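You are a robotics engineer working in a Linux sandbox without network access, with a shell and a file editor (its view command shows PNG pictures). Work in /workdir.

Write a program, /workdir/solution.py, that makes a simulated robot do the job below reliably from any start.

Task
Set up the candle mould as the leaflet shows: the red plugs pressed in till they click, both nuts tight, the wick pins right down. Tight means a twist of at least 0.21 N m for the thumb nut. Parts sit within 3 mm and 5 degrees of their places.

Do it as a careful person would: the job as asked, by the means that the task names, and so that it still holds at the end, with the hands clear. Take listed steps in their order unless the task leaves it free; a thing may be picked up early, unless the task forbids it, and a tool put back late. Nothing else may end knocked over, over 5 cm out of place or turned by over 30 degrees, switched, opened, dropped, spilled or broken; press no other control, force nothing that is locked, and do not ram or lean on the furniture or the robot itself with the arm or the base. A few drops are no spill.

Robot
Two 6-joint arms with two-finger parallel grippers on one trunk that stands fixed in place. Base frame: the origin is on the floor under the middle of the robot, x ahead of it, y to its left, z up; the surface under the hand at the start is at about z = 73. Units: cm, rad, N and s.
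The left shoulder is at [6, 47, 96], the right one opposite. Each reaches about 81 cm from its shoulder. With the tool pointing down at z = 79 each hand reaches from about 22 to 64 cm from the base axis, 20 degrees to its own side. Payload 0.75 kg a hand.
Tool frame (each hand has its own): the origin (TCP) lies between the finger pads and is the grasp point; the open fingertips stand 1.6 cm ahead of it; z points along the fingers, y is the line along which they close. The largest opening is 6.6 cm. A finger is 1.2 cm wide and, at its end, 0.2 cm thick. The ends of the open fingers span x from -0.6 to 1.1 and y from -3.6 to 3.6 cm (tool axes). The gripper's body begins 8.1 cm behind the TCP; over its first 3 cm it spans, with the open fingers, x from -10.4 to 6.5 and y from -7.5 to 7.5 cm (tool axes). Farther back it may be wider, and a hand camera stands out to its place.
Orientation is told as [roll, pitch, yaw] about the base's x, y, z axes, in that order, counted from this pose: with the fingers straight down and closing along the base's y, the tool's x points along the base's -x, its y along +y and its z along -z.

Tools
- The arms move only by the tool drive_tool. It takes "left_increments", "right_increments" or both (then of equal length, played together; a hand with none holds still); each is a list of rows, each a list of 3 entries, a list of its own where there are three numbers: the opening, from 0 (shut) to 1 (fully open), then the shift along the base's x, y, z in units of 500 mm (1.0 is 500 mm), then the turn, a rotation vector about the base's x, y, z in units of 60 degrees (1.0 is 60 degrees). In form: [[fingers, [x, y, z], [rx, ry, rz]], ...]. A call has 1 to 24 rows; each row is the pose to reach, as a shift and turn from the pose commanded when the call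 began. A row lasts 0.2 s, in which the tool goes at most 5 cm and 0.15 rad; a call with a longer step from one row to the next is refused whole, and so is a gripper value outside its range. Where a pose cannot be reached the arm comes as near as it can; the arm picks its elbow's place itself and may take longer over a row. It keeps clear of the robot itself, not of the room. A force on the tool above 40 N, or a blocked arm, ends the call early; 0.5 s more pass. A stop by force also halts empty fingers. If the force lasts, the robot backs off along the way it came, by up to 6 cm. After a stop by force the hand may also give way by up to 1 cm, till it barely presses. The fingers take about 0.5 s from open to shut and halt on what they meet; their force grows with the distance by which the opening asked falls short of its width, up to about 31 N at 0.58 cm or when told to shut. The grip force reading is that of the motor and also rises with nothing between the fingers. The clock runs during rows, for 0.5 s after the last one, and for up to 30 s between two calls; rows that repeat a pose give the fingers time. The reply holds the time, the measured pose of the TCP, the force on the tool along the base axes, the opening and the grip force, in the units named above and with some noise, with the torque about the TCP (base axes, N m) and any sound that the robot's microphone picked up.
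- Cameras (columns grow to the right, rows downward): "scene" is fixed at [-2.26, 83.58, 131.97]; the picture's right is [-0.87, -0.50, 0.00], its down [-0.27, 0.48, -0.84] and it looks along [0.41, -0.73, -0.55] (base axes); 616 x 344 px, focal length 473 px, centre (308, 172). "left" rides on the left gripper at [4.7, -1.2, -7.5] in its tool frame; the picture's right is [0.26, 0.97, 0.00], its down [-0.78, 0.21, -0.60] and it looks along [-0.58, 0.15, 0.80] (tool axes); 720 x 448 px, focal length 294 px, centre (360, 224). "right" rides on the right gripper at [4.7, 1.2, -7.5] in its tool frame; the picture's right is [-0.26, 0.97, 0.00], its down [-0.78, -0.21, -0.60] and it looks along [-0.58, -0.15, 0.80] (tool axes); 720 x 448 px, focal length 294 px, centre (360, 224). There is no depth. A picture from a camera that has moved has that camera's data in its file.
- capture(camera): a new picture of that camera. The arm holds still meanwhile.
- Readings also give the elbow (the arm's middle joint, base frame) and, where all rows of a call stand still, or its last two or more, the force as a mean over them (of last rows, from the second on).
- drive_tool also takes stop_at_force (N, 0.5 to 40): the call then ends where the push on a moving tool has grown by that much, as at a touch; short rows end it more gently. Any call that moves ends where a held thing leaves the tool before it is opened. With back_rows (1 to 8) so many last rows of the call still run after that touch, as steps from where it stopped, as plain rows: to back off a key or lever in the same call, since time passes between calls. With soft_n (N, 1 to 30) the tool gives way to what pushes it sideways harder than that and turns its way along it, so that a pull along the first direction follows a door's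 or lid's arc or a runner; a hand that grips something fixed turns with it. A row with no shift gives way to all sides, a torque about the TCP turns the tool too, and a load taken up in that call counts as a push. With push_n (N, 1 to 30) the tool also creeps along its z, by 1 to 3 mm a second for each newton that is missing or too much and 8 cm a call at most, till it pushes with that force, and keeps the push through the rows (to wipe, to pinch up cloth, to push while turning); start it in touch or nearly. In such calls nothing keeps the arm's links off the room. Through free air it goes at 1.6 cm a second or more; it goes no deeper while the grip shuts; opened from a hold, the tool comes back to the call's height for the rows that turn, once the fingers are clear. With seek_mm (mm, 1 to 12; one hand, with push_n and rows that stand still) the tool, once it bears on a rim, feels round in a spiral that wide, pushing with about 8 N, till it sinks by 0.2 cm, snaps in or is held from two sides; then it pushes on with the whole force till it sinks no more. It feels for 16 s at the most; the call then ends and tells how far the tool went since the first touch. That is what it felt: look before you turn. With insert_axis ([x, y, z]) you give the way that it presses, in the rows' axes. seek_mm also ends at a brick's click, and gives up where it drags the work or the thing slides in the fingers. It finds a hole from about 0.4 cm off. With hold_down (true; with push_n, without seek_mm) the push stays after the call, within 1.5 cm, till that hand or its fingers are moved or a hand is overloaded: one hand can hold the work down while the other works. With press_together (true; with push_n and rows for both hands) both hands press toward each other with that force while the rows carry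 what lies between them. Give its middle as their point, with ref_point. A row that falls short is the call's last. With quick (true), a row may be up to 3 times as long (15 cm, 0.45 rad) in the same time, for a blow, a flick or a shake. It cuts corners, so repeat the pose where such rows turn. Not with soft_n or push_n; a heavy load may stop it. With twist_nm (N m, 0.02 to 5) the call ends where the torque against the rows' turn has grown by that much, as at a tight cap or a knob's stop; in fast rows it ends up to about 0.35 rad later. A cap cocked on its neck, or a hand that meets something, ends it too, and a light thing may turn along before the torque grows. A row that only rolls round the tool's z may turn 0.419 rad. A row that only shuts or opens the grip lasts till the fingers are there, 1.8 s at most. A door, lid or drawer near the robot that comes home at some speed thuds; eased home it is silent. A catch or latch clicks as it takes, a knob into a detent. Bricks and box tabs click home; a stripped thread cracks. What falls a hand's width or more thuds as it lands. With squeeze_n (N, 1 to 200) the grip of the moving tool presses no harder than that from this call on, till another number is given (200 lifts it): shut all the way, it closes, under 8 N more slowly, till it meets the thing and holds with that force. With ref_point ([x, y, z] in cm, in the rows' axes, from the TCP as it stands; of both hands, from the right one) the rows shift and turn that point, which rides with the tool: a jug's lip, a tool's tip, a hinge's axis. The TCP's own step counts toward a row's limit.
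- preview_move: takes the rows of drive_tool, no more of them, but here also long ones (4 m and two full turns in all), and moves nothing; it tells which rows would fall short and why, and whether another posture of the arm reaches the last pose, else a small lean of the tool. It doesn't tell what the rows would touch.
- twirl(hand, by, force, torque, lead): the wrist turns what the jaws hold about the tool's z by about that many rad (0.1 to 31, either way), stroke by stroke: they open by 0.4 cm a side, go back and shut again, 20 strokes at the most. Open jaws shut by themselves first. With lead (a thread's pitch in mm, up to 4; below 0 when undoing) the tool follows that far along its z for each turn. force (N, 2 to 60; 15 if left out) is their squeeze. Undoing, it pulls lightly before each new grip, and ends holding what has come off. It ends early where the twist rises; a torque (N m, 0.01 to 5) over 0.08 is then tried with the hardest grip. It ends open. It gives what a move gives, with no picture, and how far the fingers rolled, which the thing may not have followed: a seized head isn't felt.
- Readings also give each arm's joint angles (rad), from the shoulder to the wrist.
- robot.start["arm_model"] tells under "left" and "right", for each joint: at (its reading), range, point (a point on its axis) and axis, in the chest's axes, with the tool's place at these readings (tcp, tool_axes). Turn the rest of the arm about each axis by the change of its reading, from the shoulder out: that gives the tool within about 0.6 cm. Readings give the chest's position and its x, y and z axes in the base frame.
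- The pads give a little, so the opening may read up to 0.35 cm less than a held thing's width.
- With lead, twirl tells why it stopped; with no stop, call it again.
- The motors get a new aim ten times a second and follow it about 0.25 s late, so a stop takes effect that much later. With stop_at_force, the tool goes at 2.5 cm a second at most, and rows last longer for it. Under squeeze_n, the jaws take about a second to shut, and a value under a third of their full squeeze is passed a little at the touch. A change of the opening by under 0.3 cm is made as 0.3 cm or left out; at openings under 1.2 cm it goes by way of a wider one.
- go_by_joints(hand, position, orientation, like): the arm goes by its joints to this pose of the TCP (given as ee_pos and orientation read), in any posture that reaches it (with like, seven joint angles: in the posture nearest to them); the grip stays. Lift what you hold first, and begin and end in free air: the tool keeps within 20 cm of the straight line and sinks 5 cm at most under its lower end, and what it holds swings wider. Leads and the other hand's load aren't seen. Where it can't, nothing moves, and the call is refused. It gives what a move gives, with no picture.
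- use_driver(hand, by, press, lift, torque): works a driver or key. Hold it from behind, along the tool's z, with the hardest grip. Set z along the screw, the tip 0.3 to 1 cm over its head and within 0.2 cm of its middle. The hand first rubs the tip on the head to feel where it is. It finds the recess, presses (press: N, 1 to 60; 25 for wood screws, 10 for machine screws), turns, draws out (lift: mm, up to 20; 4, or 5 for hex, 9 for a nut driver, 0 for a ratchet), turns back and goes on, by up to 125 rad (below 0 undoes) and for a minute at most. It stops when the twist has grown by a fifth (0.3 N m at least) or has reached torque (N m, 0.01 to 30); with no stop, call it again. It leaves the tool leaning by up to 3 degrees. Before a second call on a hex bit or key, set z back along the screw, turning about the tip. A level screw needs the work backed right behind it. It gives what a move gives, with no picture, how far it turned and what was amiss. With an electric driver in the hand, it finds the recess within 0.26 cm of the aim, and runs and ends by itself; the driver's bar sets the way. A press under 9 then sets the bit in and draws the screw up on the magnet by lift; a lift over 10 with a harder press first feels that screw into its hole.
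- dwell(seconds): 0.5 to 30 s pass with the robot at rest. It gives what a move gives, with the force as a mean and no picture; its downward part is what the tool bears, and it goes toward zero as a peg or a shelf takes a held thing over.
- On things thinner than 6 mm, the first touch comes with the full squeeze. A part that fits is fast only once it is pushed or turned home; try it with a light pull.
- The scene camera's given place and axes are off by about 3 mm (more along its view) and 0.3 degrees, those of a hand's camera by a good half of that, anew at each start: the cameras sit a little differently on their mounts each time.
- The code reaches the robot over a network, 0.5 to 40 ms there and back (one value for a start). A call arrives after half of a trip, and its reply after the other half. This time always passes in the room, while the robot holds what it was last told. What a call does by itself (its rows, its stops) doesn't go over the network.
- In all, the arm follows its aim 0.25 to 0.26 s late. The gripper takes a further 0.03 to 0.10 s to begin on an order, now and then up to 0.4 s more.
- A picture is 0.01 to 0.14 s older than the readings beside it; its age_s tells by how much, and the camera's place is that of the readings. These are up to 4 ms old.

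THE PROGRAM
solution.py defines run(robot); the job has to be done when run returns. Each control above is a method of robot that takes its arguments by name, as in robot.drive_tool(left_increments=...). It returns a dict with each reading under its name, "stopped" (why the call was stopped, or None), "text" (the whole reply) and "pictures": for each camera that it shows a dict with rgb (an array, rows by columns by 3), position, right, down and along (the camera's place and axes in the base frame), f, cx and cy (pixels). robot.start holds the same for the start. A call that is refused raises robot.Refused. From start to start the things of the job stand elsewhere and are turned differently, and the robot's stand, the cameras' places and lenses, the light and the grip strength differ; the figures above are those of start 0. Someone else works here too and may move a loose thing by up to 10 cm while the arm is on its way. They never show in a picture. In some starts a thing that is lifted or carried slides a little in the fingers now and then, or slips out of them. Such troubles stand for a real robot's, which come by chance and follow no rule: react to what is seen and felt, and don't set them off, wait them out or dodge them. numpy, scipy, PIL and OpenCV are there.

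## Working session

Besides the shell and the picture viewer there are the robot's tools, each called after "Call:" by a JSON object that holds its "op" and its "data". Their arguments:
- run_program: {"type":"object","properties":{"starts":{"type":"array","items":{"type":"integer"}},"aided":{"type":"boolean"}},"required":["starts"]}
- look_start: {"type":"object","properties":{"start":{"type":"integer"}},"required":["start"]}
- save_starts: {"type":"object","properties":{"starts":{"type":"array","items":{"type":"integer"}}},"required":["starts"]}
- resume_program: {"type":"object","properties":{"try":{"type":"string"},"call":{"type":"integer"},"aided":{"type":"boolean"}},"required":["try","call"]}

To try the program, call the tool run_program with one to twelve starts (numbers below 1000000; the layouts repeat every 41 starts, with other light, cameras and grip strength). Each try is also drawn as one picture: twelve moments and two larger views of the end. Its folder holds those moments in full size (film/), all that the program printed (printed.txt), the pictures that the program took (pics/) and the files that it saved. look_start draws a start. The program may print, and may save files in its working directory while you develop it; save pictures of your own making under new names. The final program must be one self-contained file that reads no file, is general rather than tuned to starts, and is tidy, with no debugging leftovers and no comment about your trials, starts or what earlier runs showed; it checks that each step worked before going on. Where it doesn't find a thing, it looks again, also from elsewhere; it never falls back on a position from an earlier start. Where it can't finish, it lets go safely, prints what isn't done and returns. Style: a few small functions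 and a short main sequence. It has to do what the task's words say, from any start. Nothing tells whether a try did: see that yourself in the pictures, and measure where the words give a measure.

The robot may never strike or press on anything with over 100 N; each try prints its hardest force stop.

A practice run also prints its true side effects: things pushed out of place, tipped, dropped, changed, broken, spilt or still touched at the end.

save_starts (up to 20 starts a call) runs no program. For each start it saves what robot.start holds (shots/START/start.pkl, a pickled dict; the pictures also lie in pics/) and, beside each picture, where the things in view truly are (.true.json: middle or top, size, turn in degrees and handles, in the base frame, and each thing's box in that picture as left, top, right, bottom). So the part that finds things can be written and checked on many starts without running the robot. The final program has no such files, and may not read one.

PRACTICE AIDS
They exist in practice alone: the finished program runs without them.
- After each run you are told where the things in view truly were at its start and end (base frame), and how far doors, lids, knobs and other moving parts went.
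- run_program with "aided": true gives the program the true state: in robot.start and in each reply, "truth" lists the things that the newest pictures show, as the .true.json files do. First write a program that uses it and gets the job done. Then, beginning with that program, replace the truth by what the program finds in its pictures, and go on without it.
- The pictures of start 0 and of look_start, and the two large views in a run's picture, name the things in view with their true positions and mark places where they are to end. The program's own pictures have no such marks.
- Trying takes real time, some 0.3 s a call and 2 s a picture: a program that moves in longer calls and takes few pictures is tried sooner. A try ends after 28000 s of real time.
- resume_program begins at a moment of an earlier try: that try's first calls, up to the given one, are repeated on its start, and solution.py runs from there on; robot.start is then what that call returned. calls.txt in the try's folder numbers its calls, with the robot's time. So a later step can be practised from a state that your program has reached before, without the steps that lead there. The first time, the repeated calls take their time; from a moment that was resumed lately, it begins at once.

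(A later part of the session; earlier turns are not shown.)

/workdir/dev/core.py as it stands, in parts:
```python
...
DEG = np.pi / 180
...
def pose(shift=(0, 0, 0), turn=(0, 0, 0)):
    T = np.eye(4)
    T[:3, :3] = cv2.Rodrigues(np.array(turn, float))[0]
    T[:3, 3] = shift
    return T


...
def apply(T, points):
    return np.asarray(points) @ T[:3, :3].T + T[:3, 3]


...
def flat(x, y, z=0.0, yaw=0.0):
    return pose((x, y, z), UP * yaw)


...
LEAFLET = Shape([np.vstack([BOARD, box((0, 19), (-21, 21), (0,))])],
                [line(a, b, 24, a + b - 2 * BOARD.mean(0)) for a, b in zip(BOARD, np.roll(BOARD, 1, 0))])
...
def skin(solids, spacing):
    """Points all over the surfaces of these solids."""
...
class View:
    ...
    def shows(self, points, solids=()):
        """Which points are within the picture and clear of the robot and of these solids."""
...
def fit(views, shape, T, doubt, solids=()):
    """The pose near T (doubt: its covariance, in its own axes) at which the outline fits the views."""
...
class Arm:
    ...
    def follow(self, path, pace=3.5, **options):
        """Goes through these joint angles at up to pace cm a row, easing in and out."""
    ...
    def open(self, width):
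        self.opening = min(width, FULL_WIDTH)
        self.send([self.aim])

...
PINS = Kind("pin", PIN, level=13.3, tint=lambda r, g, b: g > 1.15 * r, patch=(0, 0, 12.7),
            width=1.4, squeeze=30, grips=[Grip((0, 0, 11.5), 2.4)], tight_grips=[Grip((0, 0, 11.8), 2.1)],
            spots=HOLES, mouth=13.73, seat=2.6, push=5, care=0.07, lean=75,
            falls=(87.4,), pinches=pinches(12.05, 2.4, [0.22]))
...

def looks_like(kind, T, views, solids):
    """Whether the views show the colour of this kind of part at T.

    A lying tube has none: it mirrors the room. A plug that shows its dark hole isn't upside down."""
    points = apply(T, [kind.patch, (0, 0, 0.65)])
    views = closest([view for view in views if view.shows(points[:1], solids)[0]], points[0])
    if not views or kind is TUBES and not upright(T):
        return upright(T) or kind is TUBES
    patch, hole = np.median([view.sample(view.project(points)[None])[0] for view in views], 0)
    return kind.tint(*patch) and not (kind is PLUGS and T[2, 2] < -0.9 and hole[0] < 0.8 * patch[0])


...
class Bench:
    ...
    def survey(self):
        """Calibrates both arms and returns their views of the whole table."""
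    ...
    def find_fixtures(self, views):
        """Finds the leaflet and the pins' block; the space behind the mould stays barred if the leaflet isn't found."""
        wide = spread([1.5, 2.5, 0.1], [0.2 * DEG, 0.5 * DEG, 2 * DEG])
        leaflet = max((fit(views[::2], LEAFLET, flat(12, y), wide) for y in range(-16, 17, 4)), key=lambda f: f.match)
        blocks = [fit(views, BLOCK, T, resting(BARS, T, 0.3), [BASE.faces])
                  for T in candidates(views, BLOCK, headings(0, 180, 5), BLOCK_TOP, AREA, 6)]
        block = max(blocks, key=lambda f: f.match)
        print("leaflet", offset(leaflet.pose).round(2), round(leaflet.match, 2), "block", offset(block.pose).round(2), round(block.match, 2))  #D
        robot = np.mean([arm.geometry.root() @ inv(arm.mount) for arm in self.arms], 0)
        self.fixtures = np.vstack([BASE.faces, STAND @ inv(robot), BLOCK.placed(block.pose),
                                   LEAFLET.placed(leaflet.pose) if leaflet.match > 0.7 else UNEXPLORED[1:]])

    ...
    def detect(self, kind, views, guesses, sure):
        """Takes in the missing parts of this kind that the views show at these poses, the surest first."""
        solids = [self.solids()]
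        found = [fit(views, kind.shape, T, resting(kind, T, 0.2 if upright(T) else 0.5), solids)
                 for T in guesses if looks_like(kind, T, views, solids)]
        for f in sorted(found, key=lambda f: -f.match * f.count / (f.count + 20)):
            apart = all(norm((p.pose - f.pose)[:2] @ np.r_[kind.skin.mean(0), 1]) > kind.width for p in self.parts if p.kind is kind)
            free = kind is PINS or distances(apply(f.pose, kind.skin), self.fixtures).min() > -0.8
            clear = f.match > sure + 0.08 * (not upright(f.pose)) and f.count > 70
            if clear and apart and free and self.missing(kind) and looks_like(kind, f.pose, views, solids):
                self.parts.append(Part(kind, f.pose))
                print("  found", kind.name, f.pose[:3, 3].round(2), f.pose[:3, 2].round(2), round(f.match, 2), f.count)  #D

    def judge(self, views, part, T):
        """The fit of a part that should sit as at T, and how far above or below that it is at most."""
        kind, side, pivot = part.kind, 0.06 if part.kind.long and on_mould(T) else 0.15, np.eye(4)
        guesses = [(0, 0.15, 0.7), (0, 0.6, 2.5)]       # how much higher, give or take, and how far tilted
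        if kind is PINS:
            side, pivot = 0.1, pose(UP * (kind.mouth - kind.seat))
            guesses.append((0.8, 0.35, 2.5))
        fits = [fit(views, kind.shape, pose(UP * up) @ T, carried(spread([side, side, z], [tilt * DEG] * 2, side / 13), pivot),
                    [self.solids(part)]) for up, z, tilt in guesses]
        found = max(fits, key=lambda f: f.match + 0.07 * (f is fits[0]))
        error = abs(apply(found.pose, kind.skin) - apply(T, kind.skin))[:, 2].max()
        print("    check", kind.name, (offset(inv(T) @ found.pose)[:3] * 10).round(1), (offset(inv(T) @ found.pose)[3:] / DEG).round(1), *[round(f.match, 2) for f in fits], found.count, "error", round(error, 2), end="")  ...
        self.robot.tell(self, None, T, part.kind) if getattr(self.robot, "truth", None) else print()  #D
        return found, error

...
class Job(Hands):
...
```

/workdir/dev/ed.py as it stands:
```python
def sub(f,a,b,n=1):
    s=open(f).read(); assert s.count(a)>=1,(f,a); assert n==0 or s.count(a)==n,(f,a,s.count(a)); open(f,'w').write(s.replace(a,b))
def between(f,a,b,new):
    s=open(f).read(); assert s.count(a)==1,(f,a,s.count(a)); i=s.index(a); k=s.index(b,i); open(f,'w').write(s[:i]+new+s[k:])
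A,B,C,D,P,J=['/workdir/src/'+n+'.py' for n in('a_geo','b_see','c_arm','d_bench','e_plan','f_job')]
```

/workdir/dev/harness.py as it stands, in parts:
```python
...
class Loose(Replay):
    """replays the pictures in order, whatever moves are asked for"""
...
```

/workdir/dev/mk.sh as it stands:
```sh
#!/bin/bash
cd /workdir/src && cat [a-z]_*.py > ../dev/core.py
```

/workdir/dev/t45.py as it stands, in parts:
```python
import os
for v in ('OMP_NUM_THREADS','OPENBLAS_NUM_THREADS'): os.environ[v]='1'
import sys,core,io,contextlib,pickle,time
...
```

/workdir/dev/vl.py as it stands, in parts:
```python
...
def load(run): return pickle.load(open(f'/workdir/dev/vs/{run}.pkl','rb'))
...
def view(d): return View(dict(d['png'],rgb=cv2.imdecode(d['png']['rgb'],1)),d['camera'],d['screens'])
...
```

```bash
cd /workdir/dev; python - <<'EOF'
from ed import *
between(D,"        leaflet = max((fit(views[::2]","        blocks = [fit(",
'''        guesses = [flat(11.5, y, 0, yaw * DEG) for y in range(-15, 16, 6) for yaw in (-5, 0, 5)]
        for _ in range(2):
            leaflet = max((fit(views[::2], LEAFLET, T, wide) for T in guesses), key=lambda f: f.match)
            guesses = [leaflet.pose @ pose((0, y, 0)) for y in range(-24, 25, 4)]
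''')
sub(D,"leaflet.match > 0.7 else","leaflet.match > 0.8 else")
EOF
bash mk.sh; cat > t46.py <<'EOF'
import os
for v in ('OMP_NUM_THREADS','OPENBLAS_NUM_THREADS'): os.environ[v]='1'
import sys,core,io,contextlib,pickle,time
from harness import *
from core import *
cv2.setNumThreads(1)
for run in sys.argv[1:]:
    r=Loose(run); j=Job(r); j.travel=lambda arm,q: arm.follow([q]); buf=io.StringIO()
    try:
        with contextlib.redirect_stdout(buf): views=j.survey()
    except (Exception,End) as e: print(run,'FAIL',repr(e)); continue
    for k in range(2):
        print(run,end=' '); j.find_fixtures(views)
EOF
(python t46.py $(cd ../runs; ls -d 030_* | head -6) > /tmp/a.txt &  python t46.py $(cd ../runs; ls -d 030_* | tail -6) > /tmp/b.txt; wait); cat /tmp/a.txt /tmp/b.txt; cat plan.py
```

```text
030_start16 leaflet [12.63  6.96  0.02  0.    0.   -0.01] 0.92 block [  7.99 -24.48   0.01   0.     0.    -0.  ] 0.84
030_start16 leaflet [12.63  6.96  0.02  0.    0.   -0.01] 0.92 block [  7.99 -24.48   0.01   0.     0.    -0.  ] 0.84
030_start22 leaflet [12.41 -4.97 -0.    0.    0.   -0.04] 0.87 block [  7.97 -24.5    0.07   0.    -0.     0.  ] 0.8
030_start22 leaflet [12.41 -4.97 -0.    0.    0.   -0.04] 0.87 block [  7.97 -24.5    0.07   0.    -0.     0.  ] 0.8
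030_start24 leaflet [11.89 -4.75  0.    0.    0.   -0.05] 0.9 block [  7.98 -24.49   0.05  -0.    -0.    -0.  ] 0.88
030_start24 leaflet [11.89 -4.74  0.    0.    0.   -0.05] 0.9 block [  7.98 -24.49   0.05  -0.    -0.    -0.  ] 0.88
030_start25 leaflet [11.25  3.48 -0.03 -0.    0.   -0.01] 0.92 block [  8.02 -24.5    0.02   0.     0.    -0.  ] 0.82
030_start25 leaflet [11.25  3.48 -0.03 -0.    0.   -0.01] 0.92 block [  8.02 -24.5    0.02   0.     0.    -0.  ] 0.82
030_start27 leaflet [12.67  5.82  0.03  0.    0.    0.02] 0.96 block [  7.97 -24.49   0.05   0.     0.    -0.  ] 0.83
030_start27 leaflet [12.67  5.82  0.03  0.    0.    0.02] 0.96 block [  7.97 -24.49   0.05   0.     0.    -0.  ] 0.83
030_start3 leaflet [12.1   7.88  0.02  0.    0.    0.01] 0.93 block [  7.99 -24.48   0.04   0.    -0.    -0.  ] 0.79
030_start3 leaflet [12.1   7.89  0.02  0.    0.    0.01] 0.93 block [  7.99 -24.48   0.04   0.    -0.    -0.  ] 0.79
030_start30 leaflet [ 12.79 -11.62   0.    -0.     0.     0.03] 0.93 block [  8.   -24.47   0.03  -0.     0.     0.  ] 0.83
030_start30 leaflet [ 12.79 -11.62   0.    -0.     0.     0.03] 0.93 block [  8.   -24.47   0.03  -0.     0.     0.  ] 0.83
030_start35 leaflet [12.81 -5.03  0.05 -0.    0.   -0.02] 0.91 block [  8.   -24.49   0.05   0.    -0.     0.  ] 0.86
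030_start35 leaflet [12.81 -5.03  0.05 -0.    0.   -0.02] 0.91 block [  8.   -24.49   0.05   0.    -0.     0.  ] 0.86
030_start38 leaflet [11.67 -2.01  0.03  0.    0.    0.  ] 0.9 block [  7.97 -24.49   0.04   0.     0.    -0.  ] 0.79
030_start38 leaflet [11.67 -2.01  0.03  0.    0.    0.  ] 0.9 block [  7.97 -24.49   0.04   0.     0.    -0.  ] 0.79
030_start4 leaflet [11.59 -2.57  0.04  0.    0.    0.05] 0.91 block [  7.97 -24.47   0.04   0.    -0.    -0.  ] 0.78
030_start4 leaflet [11.59 -2.57  0.04  0.    0.    0.05] 0.91 block [  7.97 -24.47   0.04   0.    -0.    -0.  ] 0.78
030_start40 leaflet [ 8.65  7.51  0.01  0.    0.   -0.11] 0.95 block [  7.97 -24.46   0.06  -0.    -0.    -0.  ] 0.82
030_start40 leaflet [ 8.65  7.51  0.01  0.    0.   -0.11] 0.95 block [  7.97 -24.46   0.06  -0.    -0.    -0.  ] 0.82
030_start59 FAIL AssertionError((31, {'camera': 'left'}))
"""offline planner test on all layouts"""
from core import *
import pickle,json,sys,time
LEAF=json.load(open('leaf.json'))
HID={3:[(PLUGS,-19.4,30.6),(PLUGS,-19.1,20.3),(PANS,-15,1)],15:[(PLUGS,-19.5,25),(PANS,-17.5,0)],20:[(PLUGS,-19.5,25)]}
def world(i,seed=0):
    s=pickle.load(open(f'../shots/{i}/start.pkl','rb'))
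    class R: start=s
    j=Job(R); t=json.load(open(f'../shots/{i}/pics/000_scene.true.json'))['things']
    seen={}
    for c in ('scene','left','right'):
        for x in json.load(open(f'../shots/{i}/pics/000_{c}.true.json'))['things']: seen[x['name'],tuple(x['centre'])]=x
    t=list(seen.values())
    pins=[x['centre'] for x in t if x['name']=='wick pin']; bx=pins[0][0]-8; by=max(p[1] for p in pins)+19.4
    by=round(by/5)*5
    rng=np.random.default_rng(seed+i)
    for a in j.arms:
        side=np.sign(a.mount[1,3]); a.geometry.shoulder=pose((-bx,-by,-73))@a.mount; a.geometry.errors[:6]=rng.normal(0,np.array([.35,.3,.4,2.7,1.6,2])*DEG)*(seed>0)
        a.q=joints_for(pose((23, -4 * side, 8)) @ pointing(-0.2 * side, 0))
    j.fixtures=np.vstack([BASE.faces,STAND@pose((bx,by,73)),BLOCK.placed(flat(8,-24.5)),LEAFLET.placed(flat(*LEAF[str(i)][:2],0,LEAF[str(i)][2]))])
    K={'rubber plug':PLUGS,'mould tube':TUBES,'pouring pan':PANS,'wick bar':BARS,'thumb nut':NUTS}
    for x in t:
        if x['name'] in K:
            k=K[x['name']]; j.parts.append(Part(k,flat(x['centre'][0]-bx,x['centre'][1]-by,0,(x['yaw']-90)*DEG*k.long)))
    for n in range(4): j.parts.append(Part(PINS,flat(8,-19.4-3.4*n,.5)))
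    for k,x,y in HID.get(i,[]):
        if all(p.kind is not k or norm(p.pose[:2,3]-(x,y))>1 for p in j.parts): j.parts.append(Part(k,flat(x,y)))
    for k in KINDS:
        while len([p for p in j.parts if p.kind is k])<len(k.spots):
            n=len(j.parts); j.parts.append(Part(k,flat(-5-(n-14)*5,(-38 if k is TUBES else 40)))); print('   (made up',k.name,')')
    P=[p.pose[:2,3] for p in j.parts]; j.work_area=np.min(P,0),np.max(P,0)
    return j,(round(bx),by)
def go(i,seed=0):
    j,b=world(i,seed); log=[]; t0=time.time()
    def at(a,T): a.q=a.goal=a.geometry.joints(T)
    def trav(a,q,what):
        if q is None: log.append('!NOIK'+what); return
        p=a.route(q,j.obstacles(a),4 if a.held else 13)
        if p is None: log.append('!NOROUTE'+what)
        a.q=a.goal=q
    def move(c):
        a=c.hold.arm; k=c.part.kind; o=j.other(a); side=np.sign(o.mount[1,3]); rest=joints_for(pose((23,-4*side,8))@pointing(-.2*side,0))
        if abs(o.q-rest).max()>.05: trav(o,rest,'park')
        G=c.hold.tool(); a.width=c.hold.grip.span; trav(a,a.geometry.joints(c.start@G@BACK),'pick'); a.held=c.part; a.grip=inv(G); a.width=k.width
        at(a,pose(UP*(rise(k,c.start)+HOVER))@c.start@G); trav(a,a.geometry.joints(pose(UP*(rise(k,c.end)+HOVER))@c.end@G),'bring')
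        if k is PINS:
            target=c.end[:3,3]*(1,1,0)+UP*k.mouth; q=next(j.viewpoints(o,target,np.arctan2(*(target-o.geometry.root()[:3,3])[1::-1]),45*DEG,24),None); trav(o,q,'helper')
        a.held=None; a.width=c.hold.grip.span; c.part.pose=c.end; c.part.waiting=True; at(a,c.end@G@BACK)
        log.append('%s%s%d%s(%.1f)'%(k.name[:2],a.side[0].upper(),round(c.hold.tilt/DEG),('s%d'%c.hold.grip.point[1] if c.hold.grip.point[1] else '')+'T'*(c.hold.grip not in k.grips)+('' if on_mould(c.end) else '->%d,%d'%tuple(c.end[:2,3])),c.cost)); return True
    j.move=move
    def shove(part):
        j.approach=lambda h,T: log.append('SHOVE'+h.arm.side[0]); j.let_go=lambda *a:0
        pts=[]
        for a in j.arms: a.settle=lambda T,*x: pts.append(T); a.glide=lambda T,**k: pts.append(T)
        j.find_anew=lambda p: setattr(p,'pose',pose((pts[1]-pts[0])[:3,3]*(1-1.1/norm((pts[1]-pts[0])[:3,3])))@p.pose)
        return Job.shove(j,part)
    j.shove=shove
    try:
        for k in KINDS:
            j.step(k)
            if k is NUTS:
                for p in [p for p in j.parts if p.kind is NUTS]: n=Nut(j,p); log.append('[%s%d:%d]'%(n.arm.side[0],n.hold.tilt/DEG+.5,(len(n.path)-1)*7.5))
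    except Trouble as e: log.append('FAIL '+str(e))
    print(i,b,'%.0fs'%(time.time()-t0),' '.join(log),flush=True)
if __name__=='__main__':
    for i in eval(sys.argv[1]): go(i,int(sys.argv[2]) if len(sys.argv)>2 else 0)
```

```bash
cd /workdir/dev; python - <<'EOF'
import json
L=json.load(open('leaf.json')); print(L['40']); L['40']=[8.65,7.51,-0.11]; json.dump(L,open('leaf.json','w'))
EOF
(python plan.py "[40]" 0; python plan.py "[40]" 1) > /tmp/a.txt & (python plan.py "[40]" 2; python plan.py "[40]" 3) > /tmp/b.txt; wait; cat /tmp/a.txt /tmp/b.txt; grep -n "found\|Trying\|Not done" ../runs/030_start40/log.txt | head -50
```

```text
[9.02744281802954, 5.298812240648111, -0.11215223752160132]
   (made up tube )
  screw right 10 240.0 {('r', 10): 240.0, ('r', 20): 210.0, ('r', 28): 195.0, ('r', 35): 195.0}
  screw left 10 240.0 {('l', 10): 240.0, ('l', 20): 210.0, ('l', 28): 195.0, ('l', 35): 195.0}
40 (50, 0) 19s plL42(1.2) plL28(0.7) plL35(1.1) plL42(1.3) tuR42(1.0) tuR28(0.7) tuR20(0.4) tuR10(0.5) paR28s-2(0.6) baR28s-8(2.1) nuL0->-15,0(0.3) nuR10(0.1) nuL10(0.3) [r10:232] [l10:232] piR50(1.3) piR42(1.2) piR35(0.8) piR28(0.6)
   (made up tube )
  screw right 10 240.0 {('r', 10): 240.0, ('r', 20): 210.0, ('r', 28): 195.0, ('r', 35): 195.0, ('r', 42): 195.0}
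  screw left 10 240.0 {('l', 10): 240.0, ('l', 20): 210.0, ('l', 28): 195.0, ('l', 35): 195.0, ('l', 42): 180.0}
40 (50, 0) 19s plL42(1.1) plL28(0.7) plL35(1.1) plL42(1.2) tuR42(0.9) tuR28(0.7) tuR20(0.4) tuR10(0.5) paR28s-2(0.6) baR28s-8(2.1) nuL0->-15,0(0.3) nuR10(0.1) nuL20(0.3) [r10:232] [l10:232] piR50(1.3) piR42(1.2) piR35(0.8) piR28(0.6)
   (made up tube )
  screw right 10 240.0 {('r', 10): 240.0, ('r', 20): 210.0, ('r', 28): 195.0, ('r', 35): 195.0}
  screw left 10 240.0 {('l', 10): 240.0, ('l', 20): 210.0, ('l', 28): 195.0, ('l', 35): 195.0, ('l', 42): 180.0}
40 (50, 0) 19s plL42(1.1) plL28(0.7) plL35(1.0) plL42(1.2) tuR35(1.0) tuR28(0.7) tuR20(0.5) tuR10(0.5) paL28s-2(0.6) baR28s-8(2.1) nuL0->-15,0(0.3) nuR10(0.1) nuL20(0.2) [r10:232] [l10:232] piR50(1.3) piR42(1.2) piR35(0.8) piR28(0.6)
   (made up tube )
  screw right 10 240.0 {('r', 10): 240.0, ('r', 20): 210.0, ('r', 28): 195.0, ('r', 35): 195.0}
  screw left 10 240.0 {('l', 10): 240.0, ('l', 20): 210.0, ('l', 28): 195.0, ('l', 35): 195.0, ('l', 42): 180.0}
40 (50, 0) 18s plL35(0.9) plL28(0.7) plL35(1.0) plL42(1.2) tuR35(1.0) tuR28(0.7) tuR20(0.5) tuR10(0.5) paL28s-2(0.6) baR28s-8(2.1) nuL0->-15,0(0.3) nuR10(0.1) nuL20(0.2) [r10:232] [l10:232] piR50(1.3) piR42(1.2) piR35(0.8) piR28(0.6)
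6:  found plug [-3.13 32.66 -0.01] [ 0. -0.  1.] 0.92 762
7:  found plug [-5.76 12.1   0.03] [-0. -0.  1.] 0.87 921
8:  found plug [-13.09  15.51   0.03] [-0.  0.  1.] 0.88 575
9:  found plug [-17.01  29.05   0.03] [ 0. -0.  1.] 0.87 385
10:  found tube [  1.31 -19.83  -0.  ] [-0. -0.  1.] 0.89 921
11:  found tube [ -6.82 -29.26  -0.  ] [-0. -0.  1.] 0.83 948
12:  found tube [ -5.3  -35.     0.02] [-0. -0.  1.] 0.73 762
13:  found pan [-16.61  -4.93  -0.02] [-0. -0.  1.] 0.88 924
14:  found bar [-6.15 -8.69  0.03] [ 0. -0.  1.] 0.97 1946
15:  found nut [-8.07 22.75  0.03] [-0. -0.  1.] 0.94 809
16:  found nut [ 1.51 24.91  0.02] [-0. -0.  1.] 0.92 685
17:  found pin [  8.08 -29.61   0.54] [ 0.   -0.02  1.  ] 0.87 303
18:  found pin [  8.01 -22.8    0.5 ] [ 0.01 -0.02  1.  ] 0.84 400
19:  found pin [  8.03 -26.23   0.51] [ 0.01 -0.02  1.  ] 0.84 379
20:  found pin [  8.03 -19.4    0.51] [ 0.01 -0.02  1.  ] 0.83 451
104:  found tube [ -5.53 -35.26   0.01] [ 0. -0.  1.] 0.72 97
108:Trying again, since a tube is not where it was.
112:  found tube [ -5.52 -35.39   0.  ] [ 0. -0.  1.] 0.69 97
116:Trying again, since a tube is not where it was.
120:  found tube [ -5.56 -35.23   0.  ] [-0.  0.  1.] 0.68 97
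124:Trying again, since a tube is not where it was.
131:  found tube [ -5.6  -35.31  -0.01] [0. 0. 1.] 0.71 97
135:Trying again, since a tube is not where it was.
143:Not done: a tube could not be put in its place. Still to be put in place: tubes, pan, bar, nuts, pins.
```

```bash
cd /workdir/dev; sed -i 's/20:\[(PLUGS,-19.5,25)\]}/20:[(PLUGS,-19.5,25)],40:[(TUBES,23.4,-22.2)]}/' plan.py
(python plan.py "[40]" 0; python plan.py "[40]" 1) > /tmp/a.txt & (python plan.py "[40]" 2; python plan.py "[40]" 3) > /tmp/b.txt; wait; cat /tmp/a.txt /tmp/b.txt | grep -v screw
cd ../runs; for l in $(seq 0 40); do echo -n "$l: "; for d in 02[5-9]_* 030_*; do s=${d##*start}; if [ $((s % 41)) = $l ] && [ -f $d/log.txt ]; then if grep -q "is set up" $d/log.txt; then echo -n "${d%%_*}+ "; else echo -n "${d%%_*}- "; fi; fi; done; echo; done | paste - - - -
```

```text
40 (50, 0) 18s plL42(1.2) plL28(0.7) plL35(1.1) plL42(1.3) tuR42(1.0) tuR28(0.7) tuR20(0.4) tuR42(2.5) paR28s-2(0.6) baR28s-8(2.1) nuL0->-15,-1(0.1) nuR10(0.1) nuL10(0.3) [r10:232] [l10:232] piR50(1.3) piR42(1.2) piR35(0.8) piR28(0.6)
40 (50, 0) 17s plL42(1.1) plL28(0.7) plL35(1.1) plL42(1.2) tuR42(0.9) tuR28(0.7) tuR20(0.4) tuR42(2.4) paR28s-2(0.6) baR28s-8(2.1) nuL0->-15,-1(0.1) nuR10(0.1) nuL20(0.3) [r10:232] [l10:232] piR50(1.3) piR42(1.2) piR35(0.8) piR28(0.6)
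40 (50, 0) 18s plL42(1.1) plL28(0.7) plL35(1.0) plL42(1.2) tuR35(1.0) tuR28(0.7) tuR20(0.5) tuR42(2.5) paL28s-2(0.6) baR28s-8(2.1) nuL0->-15,-1(0.1) nuR10(0.1) nuL20(0.2) [r10:232] [l10:232] piR50(1.3) piR42(1.2) piR35(0.8) piR28(0.6)
40 (50, 0) 17s plL35(0.9) plL28(0.7) plL35(1.0) plL42(1.2) tuR35(1.0) tuR28(0.7) tuR20(0.5) tuR42(2.5) paL28s-2(0.6) baR28s-8(2.1) nuL0->-15,-1(0.1) nuR10(0.1) nuL20(0.2) [r10:232] [l10:232] piR50(1.3) piR42(1.2) piR35(0.8) piR28(0.6)
0: 025- 027- 029+ 	1: 027- 	2: 027- 	3: 025- 026- 030- 
4: 028- 029- 030+ 	5: 025+ 	6: 025- 026- 027- 029+ 	7: 026- 027- 
8: 028+ 	9: 027- 	10: 026- 027- 	11: 028- 
12: 025- 027- 	13: 028+ 	14: 026- 027- 029+ 	15: 028- 029+ 
16: 026- 027- 029- 030+ 	17: 028+ 	18: 025- 026- 029+ 030- 	19: 027- 
20: 028- 029+ 	21: 028- 029+ 	22: 030+ 	23: 028+ 
24: 030+ 	25: 030+ 	26: 026- 027- 	27: 030+ 
28: 025+ 029+ 	29: 028- 029+ 	30: 030+ 	31: 026+ 
32: 028+ 	33: 025- 026- 029+ 	34: 025- 026- 	35: 030+ 
36: 026+ 	37: 028+ 	38: 030+ 	39: 025+ 
40: 030- 			
```

```bash
cd /workdir/dev; sed -n 96,143p ../runs/030_start40/log.txt | cut -c1-220; cat pic.py
```

```text
    width 3.36 29.0 off [0.1  0.04 0.14]
    in hand [-0.6 -0.4  0.2] [-0.1 -0.2  0. ] [0.97, 0.97] 86 base [(0.73, 23)] [0. 0. 0.] 
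         true-est [-0.   0.1 -0.1] -17.0 0
       settle [1.1]
      probe [0.02 0.01 2.86] [ 0.  -0.  -0.1] [-0.1, 0.6, 1.6] 3.36 4
      down [-0.01 -0.    2.63] [ 0.2 -0.1 -0.1] [0.3, -0.4, 4.0] 3.36 4
      5 [ 0.01 -0.01  2.64] [ 0.  -0.1 -0.1] [-1.3, -1.8, 10.2] 3.36 4
    check tube [ 0.3  0.5 -0. ] [-0.1 -0.3 -0. ] 0.99 0.99 84 error 0.01         true-est [0.  0.  0.2] -17.0 0
  found tube [ -5.53 -35.26   0.01] [ 0. -0.  1.] 0.72 97
    check tube [-0.8  0.4  0.4] [ 0.  -0.1 -0. ] 0.34 0.4 126 error 0.04         true-est [ 0.  50.   0.2] -17.0 0
  pick tube [ -5.5 -35.3   0. ] right tilt 20 0 hd 17 to [ 0.  -7.5  2.6] hd 77 cost 0.7 t 586.5 call 270
    located [ 0.15  0.1  -0.  ] 0.3 96 others []
Trying again, since a tube is not where it was.
    check tube [-0.4  1.3  1.4] [-0.  0. -0.] 0.34 0.38 61 error 0.14         true-est [ 0.  50.   0.2] -17.0 0
    check tube [-0.7 -0.6 -2.3] [ 0.2 -0.4 -0. ] 0.26 0.3 153 error 0.24         true-est [ 0.  50.   0.2] -17.0 0
    check tube [-3.8 -1.4 -1.9] [ 0.1 -0.1 -0. ] 0.33 0.33 1063 error 0.19         true-est [ 0.  50.   0.2] -17.0 0
  found tube [ -5.52 -35.39   0.  ] [ 0. -0.  1.] 0.69 97
    check tube [-0.6  0.7 -0.9] [-0.2 -0.2 -0. ] 0.35 0.34 127 error 0.1         true-est [ 0.  50.   0.2] -17.0 0
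  pick tube [ -5.5 -35.4   0. ] right tilt 20 0 hd 17 to [ 0.  -7.5  2.6] hd 77 cost 0.7 t 756.6 call 342
    located [ 0.31 -0.29  0.02] 0.36 96 others []
Trying again, since a tube is not where it was.
    check tube [-2.4  0.8 10.2] [-0.5 -5.   0. ] 0.31 0.46 79 error 1.17         true-est [ 0.  50.   0.2] -17.0 0
    check tube [-0.8 -1.  -2. ] [-0.  -0.5 -0. ] 0.24 0.29 151 error 0.21         true-est [ 0.  50.   0.2] -17.0 0
    check tube [-2.   0.7 -1. ] [-0.4 -0.4  0. ] 0.33 0.33 951 error 0.12         true-est [ 0.  50.   0.2] -17.0 0
  found tube [ -5.56 -35.23   0.  ] [-0.  0.  1.] 0.68 97
    check tube [2.4 0.1 1.5] [-0.  -0.3 -0. ] 0.34 0.4 158 error 0.16         true-est [ 0.  50.   0.2] -17.0 0
  pick tube [ -5.6 -35.2   0. ] right tilt 20 0 hd 17 to [ 0.  -7.5  2.6] hd 77 cost 0.7 t 924.5 call 414
    located [0.32 0.05 0.03] 0.36 96 others []
Trying again, since a tube is not where it was.
    check tube [-0.   0.6 10.6] [ 0.3  0.2 -0. ] 0.35 0.5 61 error 1.07         true-est [ 0.  50.   0.2] -17.0 0
    check tube [-2.   1.1 -1.9] [-0.2 -0.7 -0. ] 0.26 0.3 156 error 0.21         true-est [ 0.  50.   0.2] -17.0 0
    check tube [-0.7  2.8  1.1] [0.4 1.6 0. ] 0.34 0.34 1239 error 0.16         true-est [ 0.  50.   0.2] -17.0 0
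    check tube [-0.5  0.  -0.5] [ 0.2 -0.  -0. ] 0.35 0.33 127 error 0.05         true-est [ 0.  50.   0.2] -17.0 0
    check tube [ 1.4 -2.4  0.9] [ 0.4  1.2 -0. ] 0.36 0.38 398 error 0.13         true-est [ 0.  50.   0.2] -17.0 0
    check tube [-0.7  2.1 -0.7] [ 1.  -0.1 -0. ] 0.33 0.34 1326 error 0.1         true-est [ 0.  50.   0.2] -17.0 0
  found tube [ -5.6  -35.31  -0.01] [0. 0. 1.] 0.71 97
    check tube [  0.3   0.4 -13.8] [-3.8  1.8 -0. ] 0.27 0.41 115 error 1.53         true-est [ 0.  50.   0.2] -17.0 0
  pick tube [ -5.6 -35.3  -0. ] right tilt 20 0 hd 17 to [ 0.  -7.5  2.6] hd 77 cost 0.7 t 1246.3 call 550
    located [0.39 0.1  0.02] 0.3 97 others []
Trying again, since a tube is not where it was.
    check tube [-1.3  0.8 10.8] [-0.2 -5.6  0. ] 0.28 0.46 79 error 1.25         true-est [ 0.  50.   0.2] -17.0 0
    check tube [-1.2 -3.4 -3.5] [0.7 0.2 0. ] 0.31 0.34 172 error 0.37         true-est [ 0.  50.   0.2] -17.0 0
    check tube [-1.3 -0.1 -2.9] [-0.1  0.4  0. ] 0.34 0.34 1015 error 0.31         true-est [ 0.  50.   0.2] -17.0 0
    check tube [-0.6  0.6 -0.2] [-0.2  0.1 -0. ] 0.37 0.44 126 error 0.02         true-est [ 0.  50.   0.2] -17.0 0
    check tube [ 2.3 -1.8  1.5] [-0.4  0.6  0. ] 0.33 0.39 414 error 0.17         true-est [ 0.  50.   0.2] -17.0 0
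    check tube [-1.7  1.3 -1.8] [ 0.3 -0.2  0. ] 0.34 0.35 1290 error 0.19         true-est [ 0.  50.   0.2] -17.0 0
== checkpoint trouble call 678 t 1540.7 {'cpu': (0, 537), 'go_by_joints': (2, 2), 'drive_tool': (418, 1885), 'capture': (258, 354)}
Not done: a tube could not be put in its place. Still to be put in place: tubes, pan, bar, nuts, pins.
import sys
from harness import *
# usage: pic.py out run:call[:x0,y0,x1,y1] ...
out=sys.argv[1]; ims=[]; cache={}
for a in sys.argv[2:]:
    p=a.split(':'); L=cache.get(p[0]) or cache.setdefault(p[0],calls(p[0]))
    n=int(p[1])
    while not L[n][2].get('pictures'): n+=1
    r=unpack(L[n][2]); im=list(r['pictures'].values())[0]['rgb']
    if len(p)>2: x0,y0,x1,y1=map(int,p[2].split(',')); im=im[y0:y1,x0:x1]
    s=640/im.shape[1]; im=cv2.resize(im,None,fx=s,fy=s,interpolation=cv2.INTER_CUBIC)
    cv2.putText(im,f'{p[0]}:{n}',(5,18),0,.6,(255,255,0),2); ims.append(im)
h=max(i.shape[0] for i in ims); ims=[np.pad(i,((0,h-i.shape[0]),(0,640-i.shape[1]),(0,0))) for i in ims]
c=2 if len(ims)<=4 else 3
ims+= [0*ims[0]]*(-len(ims)%c)
cv2.imwrite(f'/workdir/v/{out}.png',np.vstack([np.hstack(ims[i:i+c]) for i in range(0,len(ims),c)])[...,::-1])
```

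```bash
cd /workdir/dev; grep -n "pick\|gone" ../runs/030_start40/log.txt | cut -c1-160 | head -20; grep -n capture ../runs/030_start40/calls.txt | awk -F'[: ]+' '$2>235 && $2<280' | cut -c1-100; head -5 ../runs/030_start40/calls.txt | cut -c1-150; cat t44.py
```

```text
22:  pick plug [-5.8 12.1  0. ] left tilt 42 0 hd -6 to [ 0.  -7.5  1.2] hd -50 cost 1.1 t 212.8 call 118
33:  pick plug [-13.1  15.5   0. ] left tilt 28 0 hd 3 to [ 0.  -2.5  1.2] hd -48 cost 0.7 t 321.2 call 139
44:  pick plug [-17.   29.1   0. ] left tilt 35 0 hd -9 to [0.  2.5 1.2] hd -9 cost 1.0 t 355.1 call 157
55:  pick plug [-3.1 32.7 -0. ] left tilt 42 0 hd -31 to [0.  7.5 1.2] hd 7 cost 1.2 t 399.1 call 176
71:  pick tube [  1.3 -19.8  -0. ] right tilt 42 0 hd -6 to [0.  7.5 2.6] hd 50 cost 0.9 t 281.4 call 202
82:  pick tube [ -6.8 -29.3  -0. ] right tilt 35 0 hd -11 to [0.  2.5 2.6] hd 48 cost 0.7 t 501.8 call 221
93:  pick tube [ -5.3 -35.    0. ] right tilt 20 0 hd 17 to [ 0.  -2.5  2.6] hd 45 cost 0.5 t 544.2 call 242
106:  pick tube [ -5.5 -35.3   0. ] right tilt 20 0 hd 17 to [ 0.  -7.5  2.6] hd 77 cost 0.7 t 586.5 call 270
114:  pick tube [ -5.5 -35.4   0. ] right tilt 20 0 hd 17 to [ 0.  -7.5  2.6] hd 77 cost 0.7 t 756.6 call 342
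122:  pick tube [ -5.6 -35.2   0. ] right tilt 20 0 hd 17 to [ 0.  -7.5  2.6] hd 77 cost 0.7 t 924.5 call 414
133:  pick tube [ -5.6 -35.3  -0. ] right tilt 20 0 hd 17 to [ 0.  -7.5  2.6] hd 77 cost 0.7 t 1246.3 call 550
242:242 544.2 s capture
245:245 550.7 s capture
252:252 568.8 s capture
260:260 579.1 s capture
266:266 594.2 s capture
268:268 597.5 s capture
270:270 600.1 s capture
274:274 616.5 s capture
277:277 620.7 s capture
279:279 623.4 s capture
1 0.8 s go_by_joints
2 5.4 s drive_tool
3 6.1 s go_by_joints
4 10.1 s drive_tool
5 14.2 s drive_tool
import sys
from harness import *
# contact sheet of the captures between two calls
L=calls(sys.argv[1]); ims=[]
for n in range(int(sys.argv[2]),int(sys.argv[3])):
    if L[n][0]=='capture':
        im=cv2.resize(list(unpack(L[n][2])['pictures'].values())[0]['rgb'],(480,299),interpolation=cv2.INTER_AREA); cv2.putText(im,f"{n} {L[n][1]['camera']}",(5,18),0,.6,(255,255,0),2); ims.append(im)
while len(ims)%3: ims.append(0*ims[0])
cv2.imwrite('/workdir/v/a.png',np.vstack([np.hstack(ims[i:i+3]) for i in range(0,len(ims),3)])[...,::-1])
```

```bash
cd /workdir/dev; python t44.py 030_start40 259 281
```

```text
(no output)
```

View /workdir/v/a.png

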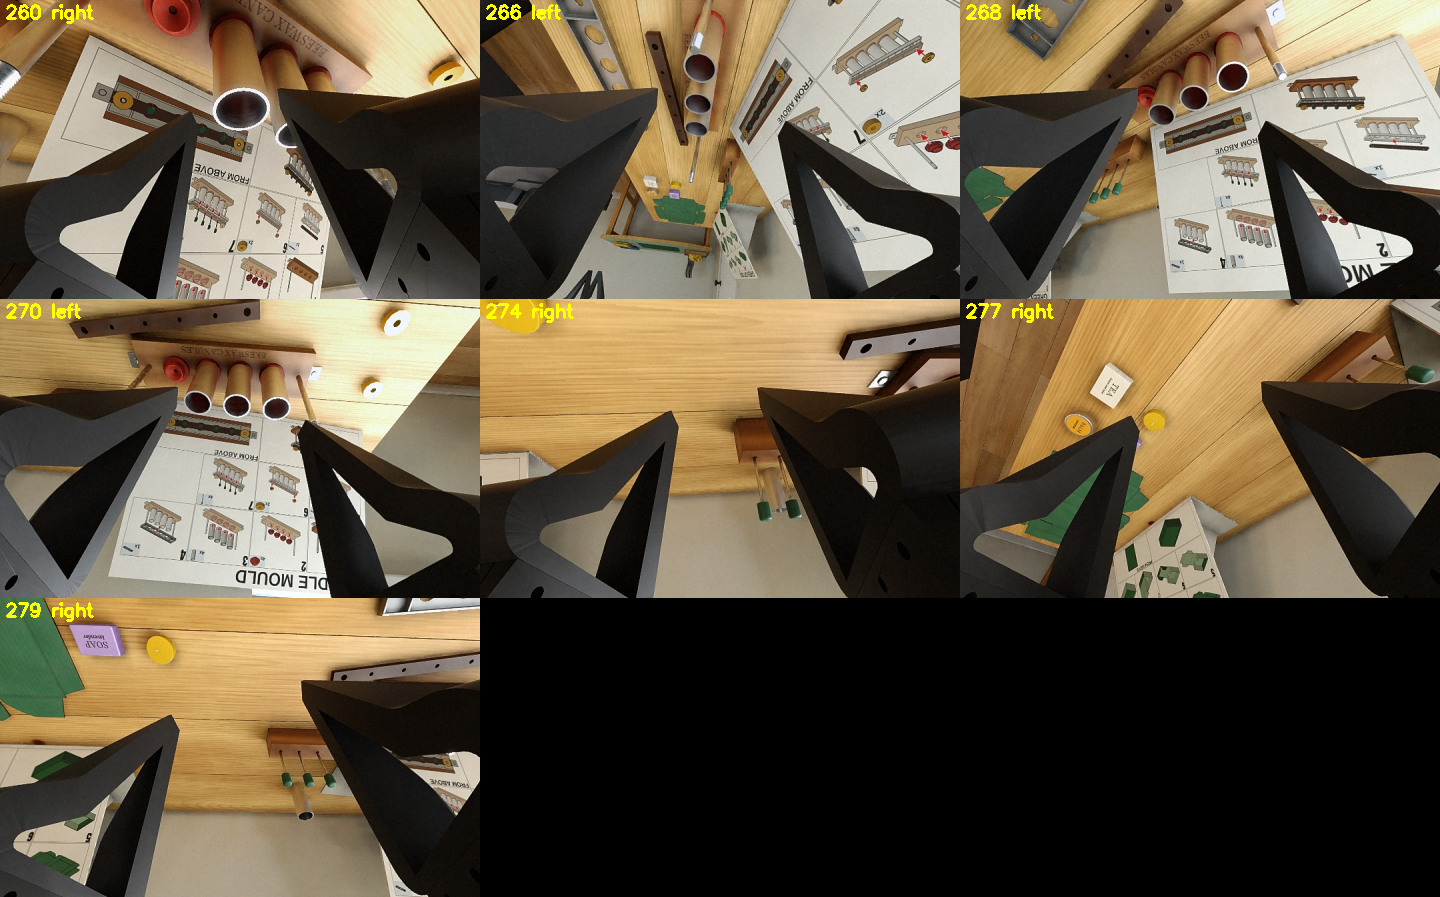

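```bash
cd /workdir/dev; (python t37.py 030_start40 030_start4 030_start16 030_start22 029_start29 > /tmp/a.txt &  python t37.py 030_start3 030_start30 030_start35 030_start24 029_start18 > /tmp/b.txt; wait); cat /tmp/a.txt /tmp/b.txt
```

```text
030_start40 24 [-0.09  0.06  0.04] 0.92 [ 0.12 -0.15 -0.16] 0.95
   plug n 4 ok 4  all 0.87/385 near 0.85/247 | false all 0.00 near 0.00
   tube n 4 ok 4  all 0.73/762 near 0.74/490 | false all 0.37 near 0.29
   pan  n 1 ok 1  all 0.89/924 near 0.88/924 | false all 0.70 near 0.69
   bar  n 1 ok 1  all 0.97/1946 near 0.97/1933 | false all 0.61 near 0.61
   nut  n 2 ok 2  all 0.92/685 near 0.92/517 | false all 0.49 near 0.49
   pin  n 4 ok 4  all 0.83/346 near 0.82/244 | false all 0.72 near 0.74
   missing [0, 0, 0, 0, 0, 0]
030_start4 24 [-0.41  0.11  0.43] 0.93 [-0.11 -0.04 -0.3 ] 0.94
   plug n 4 ok 4  all 0.78/266 near 0.80/197 | false all 0.00 near 0.00
   tube n 4 ok 4  all 0.68/398 near 0.68/241 | false all 0.31 near 0.31
   pan  n 1 ok 1  all 0.86/845 near 0.87/845 | false all 0.68 near 0.68
   bar  n 1 ok 1  all 0.94/1846 near 0.94/1846 | false all 0.66 near 0.66
   nut  n 2 ok 2  all 0.90/720 near 0.91/615 | false all 0.46 near 0.43
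   pin  n 4 ok 4  all 0.74/388 near 0.74/285 | false all 0.51 near 0.51
   missing [0, 0, 0, 0, 0, 0]
030_start16 24 [ 0.12  0.01 -0.26] 0.96 [ 0.35  0.   -0.14] 0.97
   plug n 4 ok 4  all 0.77/342 near 0.74/205 | false all 0.00 near 0.00
   tube n 4 ok 4  all 0.68/486 near 0.79/260 | false all 0.39 near 0.53
   pan  n 1 ok 1  all 0.86/756 near 0.86/675 | false all 0.65 near 0.65
   bar  n 1 ok 1  all 0.88/1825 near 0.88/1825 | false all 0.54 near 0.54
   nut  n 2 ok 2  all 0.88/848 near 0.87/649 | false all 0.48 near 0.47
   pin  n 4 ok 4  all 0.76/464 near 0.79/242 | false all 0.56 near 0.00
   missing [0, 0, 0, 0, 0, 0]
030_start22 24 [-0.2   0.01  0.01] 0.94 [-0.1   0.31 -0.23] 0.97
   plug n 4 ok 4  all 0.80/443 near 0.79/306 | false all 0.00 near 0.00
   tube n 4 ok 4  all 0.67/531 near 0.70/326 | false all 0.27 near 0.27
   pan  n 1 ok 1  all 0.88/972 near 0.88/972 | false all 0.69 near 0.69
   bar  n 1 ok 1  all 0.95/2010 near 0.94/2010 | false all 0.67 near 0.56
   nut  n 2 ok 2  all 0.82/767 near 0.82/635 | false all 0.34 near 0.36
   pin  n 4 ok 4  all 0.72/415 near 0.72/321 | false all 0.00 near 0.00
   missing [0, 0, 0, 0, 0, 0]
029_start29 24 [-0.27 -0.06  0.07] 0.96 [-0.04 -0.05 -0.21] 0.95
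   plug n 4 ok 4  all 0.81/411 near 0.80/320 | false all 0.00 near 0.00
   tube n 4 ok 4  all 0.76/717 near 0.79/522 | false all 0.35 near 0.48
   pan  n 1 ok 1  all 0.88/818 near 0.88/818 | false all 0.72 near 0.72
   bar  n 1 ok 1  all 0.96/1739 near 0.96/1739 | false all 0.70 near 0.59
   nut  n 2 ok 2  all 0.90/696 near 0.91/560 | false all 0.49 near 0.46
   pin  n 4 ok 4  all 0.74/398 near 0.73/296 | false all 0.70 near 0.70
   missing [0, 0, 0, 0, 0, 0]
030_start3 24 [-0.11  0.15 -0.12] 0.93 [-0.11  0.18 -0.05] 0.96
   plug n 4 ok 4  all 0.85/311 near 0.84/194 | false all 0.00 near 0.00
   tube n 4 ok 4  all 0.77/681 near 0.80/489 | false all 0.34 near 0.50
   pan  n 1 ok 1  all 0.91/1060 near 0.90/1060 | false all 0.58 near 0.53
   bar  n 1 ok 1  all 0.96/1816 near 0.96/1780 | false all 0.74 near 0.62
   nut  n 2 ok 2  all 0.94/805 near 0.94/743 | false all 0.42 near 0.46
   pin  n 4 ok 4  all 0.84/412 near 0.85/305 | false all 0.71 near 0.73
   missing [0, 0, 0, 0, 0, 0]
030_start30 24 [-0.    0.19  0.22] 0.95 [ 0.09  0.23 -0.07] 0.97
   plug n 4 ok 4  all 0.86/415 near 0.87/313 | false all 0.00 near 0.00
   tube n 4 ok 4  all 0.74/532 near 0.72/364 | false all 0.34 near 0.49
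   pan  n 1 ok 1  all 0.93/831 near 0.93/831 | false all 0.74 near 0.74
   bar  n 1 ok 1  all 0.98/1925 near 0.98/1925 | false all 0.72 near 0.72
   nut  n 2 ok 2  all 0.96/981 near 0.97/609 | false all 0.36 near 0.35
   pin  n 4 ok 4  all 0.71/414 near 0.70/311 | false all 0.65 near 0.59
   missing [0, 0, 0, 0, 0, 0]
030_start35 24 [-0.46 -0.12  0.21] 0.95 [ 0.23  0.1  -0.41] 0.95
   plug n 4 ok 4  all 0.84/502 near 0.85/364 | false all 0.00 near 0.00
   tube n 4 ok 4  all 0.75/610 near 0.75/413 | false all 0.31 near 0.30
   pan  n 1 ok 1  all 0.90/887 near 0.90/887 | false all 0.68 near 0.68
   bar  n 1 ok 1  all 0.92/1262 near 0.91/1263 | false all 0.54 near 0.55
   nut  n 2 ok 2  all 0.89/827 near 0.90/561 | false all 0.48 near 0.51
   pin  n 4 ok 4  all 0.75/370 near 0.77/269 | false all 0.64 near 0.70
   missing [0, 0, 0, 0, 0, 0]
030_start24 24 [-0.18  0.07  0.07] 0.96 [-0.17  0.01  0.09] 0.96
   plug n 4 ok 4  all 0.86/394 near 0.86/325 | false all 0.00 near 0.00
   tube n 4 ok 4  all 0.75/520 near 0.74/324 | false all 0.22 near 0.25
   pan  n 1 ok 1  all 0.89/877 near 0.88/877 | false all 0.71 near 0.71
   bar  n 1 ok 1  all 0.94/1298 near 0.95/1298 | false all 0.61 near 0.61
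   nut  n 2 ok 2  all 0.95/875 near 0.95/538 | false all 0.47 near 0.47
   pin  n 4 ok 4  all 0.79/366 near 0.78/263 | false all 0.68 near 0.69
   missing [0, 0, 0, 0, 0, 0]Traceback (most recent call last):
  File "/workdir/dev/t37.py", line 9, in <module>
    r=Loose(run); j=Job(r); j.travel=lambda arm,q: arm.follow([q]); buf=io.StringIO()
  File "/workdir/dev/harness.py", line 47, in __init__
    s.L=calls(run); s.start=unpack(s.L[0][2]); s.n=n; s.k=0; s.truth=None
        ~~~~~^^^^^
  File "/workdir/dev/harness.py", line 39, in calls
    f=open(f'/workdir/runs/{run}/calls.pkl','rb'); L=[]
FileNotFoundError: [Errno 2] No such file or directory: '/workdir/runs/029_start18/calls.pkl'
```

```bash
cd /workdir/dev; python - <<'EOF'
from ed import *
sub(D,'''def looks_like(''','''def in_range(views, kind, T):
    """Whether one of the views shows a part at T from near enough to tell what it is."""
    return any(norm((view.camera - T)[:3, 3]) < 55 and view.shows(apply(T, kind.skin[::8])).any() for view in views)


def looks_like(''')
sub(D,"for T in guesses if looks_like(kind, T, views, solids)]","for T in guesses if in_range(views, kind, T) and looks_like(kind, T, views, solids)]")
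sub(D,'''        found = max(fits, key=lambda f: f.match + 0.07 * (f is fits[0]))
''','''        benefit = 0.2 if part.home and kind is not PINS else 0.07
        found = max(fits, key=lambda f: f.match + benefit * (f is fits[0]))
''')
EOF
bash mk.sh; grep -n -B12 -A8 "STOP" ../runs/030_start24/log.txt | cut -c1-250 | head -90
```

```text
66-       settle [1.0, 0.8]
67-      probe [-0.04 -0.09  1.81] [ 0.2 -0.3  0.2] [-5.6, 3.0, 6.0] 2.8 3
68-    in hand [ 0.6  0.1 -0.2] [-0.1 -0.5 -0. ] [0.86, 0.88] 51 base [(0.74, 41)] [-0.2 -0.2  0.2] 
69-         true-est [ 1.1  0.9 -0.7] -61.0 1
70-       settle [0.4]
71-      probe [ 0.21 -0.19  1.96] [-0.  -0.6 -0.2] [-7.1, 4.8, 10.2] 2.77 3
72-    in hand [-0.7  0.2  0.3] [0.4 1.2 0. ] [0.8, 0.86] 51 base [(0.68, 42)] [-0.2 -0.2  0.1] 
73-         true-est [ 0.6  1.  -1. ] -61.0 2
74-       settle [0.7]
75-      probe [-0.06 -0.06  1.37] [-0.2 -0.1 -0. ] [-1.7, 1.8, 2.0] 2.77 3
76-      down [-0.04 -0.07  1.36] [-0.2 -0.1  0.1] [-4.1, 1.9, 2.6] 2.77 3
77-      22 [-0.08 -0.06  1.2 ] [0.  0.2 0.4] [-6.1, 4.0, 27.6] 2.77 4
78:    STOP ["left joints allow a turn about the tool's z of: [4.712, -1.222]", 'stops so far: 1, the hardest at 40 N', 'stopped in row 1 (left hand): the force on the tool passed its limit at 40 N (the readings are from after the stop); the commande
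79-    check plug [-0.5 -0.1  0.3] [-0.   0.1 -0. ] 0.9 0.9 49 error 0.03         true-est [0. 0. 0.] -64.0 0
80-== checkpoint plug call 144 t 316.3 {'cpu': (0, 187), 'go_by_joints': (3, 3), 'drive_tool': (102, 573), 'capture': (39, 66)}
81-  pick tube [ -4.8 -18.3   0. ] left tilt 42 0 hd -44 to [0.  7.5 2.6] hd -85 cost 1.3 t 316.3 call 144
82-    located [-0.   -0.03  0.  ] 0.81 84 others []
83-       settle [1.3]
84-    width 3.3 27.3 off [ 0.37 -0.05  0.25]
85-    in hand [-0.3 -0.1 -0.2] [-0.2  0.4 -0. ] [0.75, 0.76] 48 base [(0.6, 67)] [-0.1  0.3 -0. ] 
86-         true-est [-0.3 -0.   0.1] 137.0 0
```

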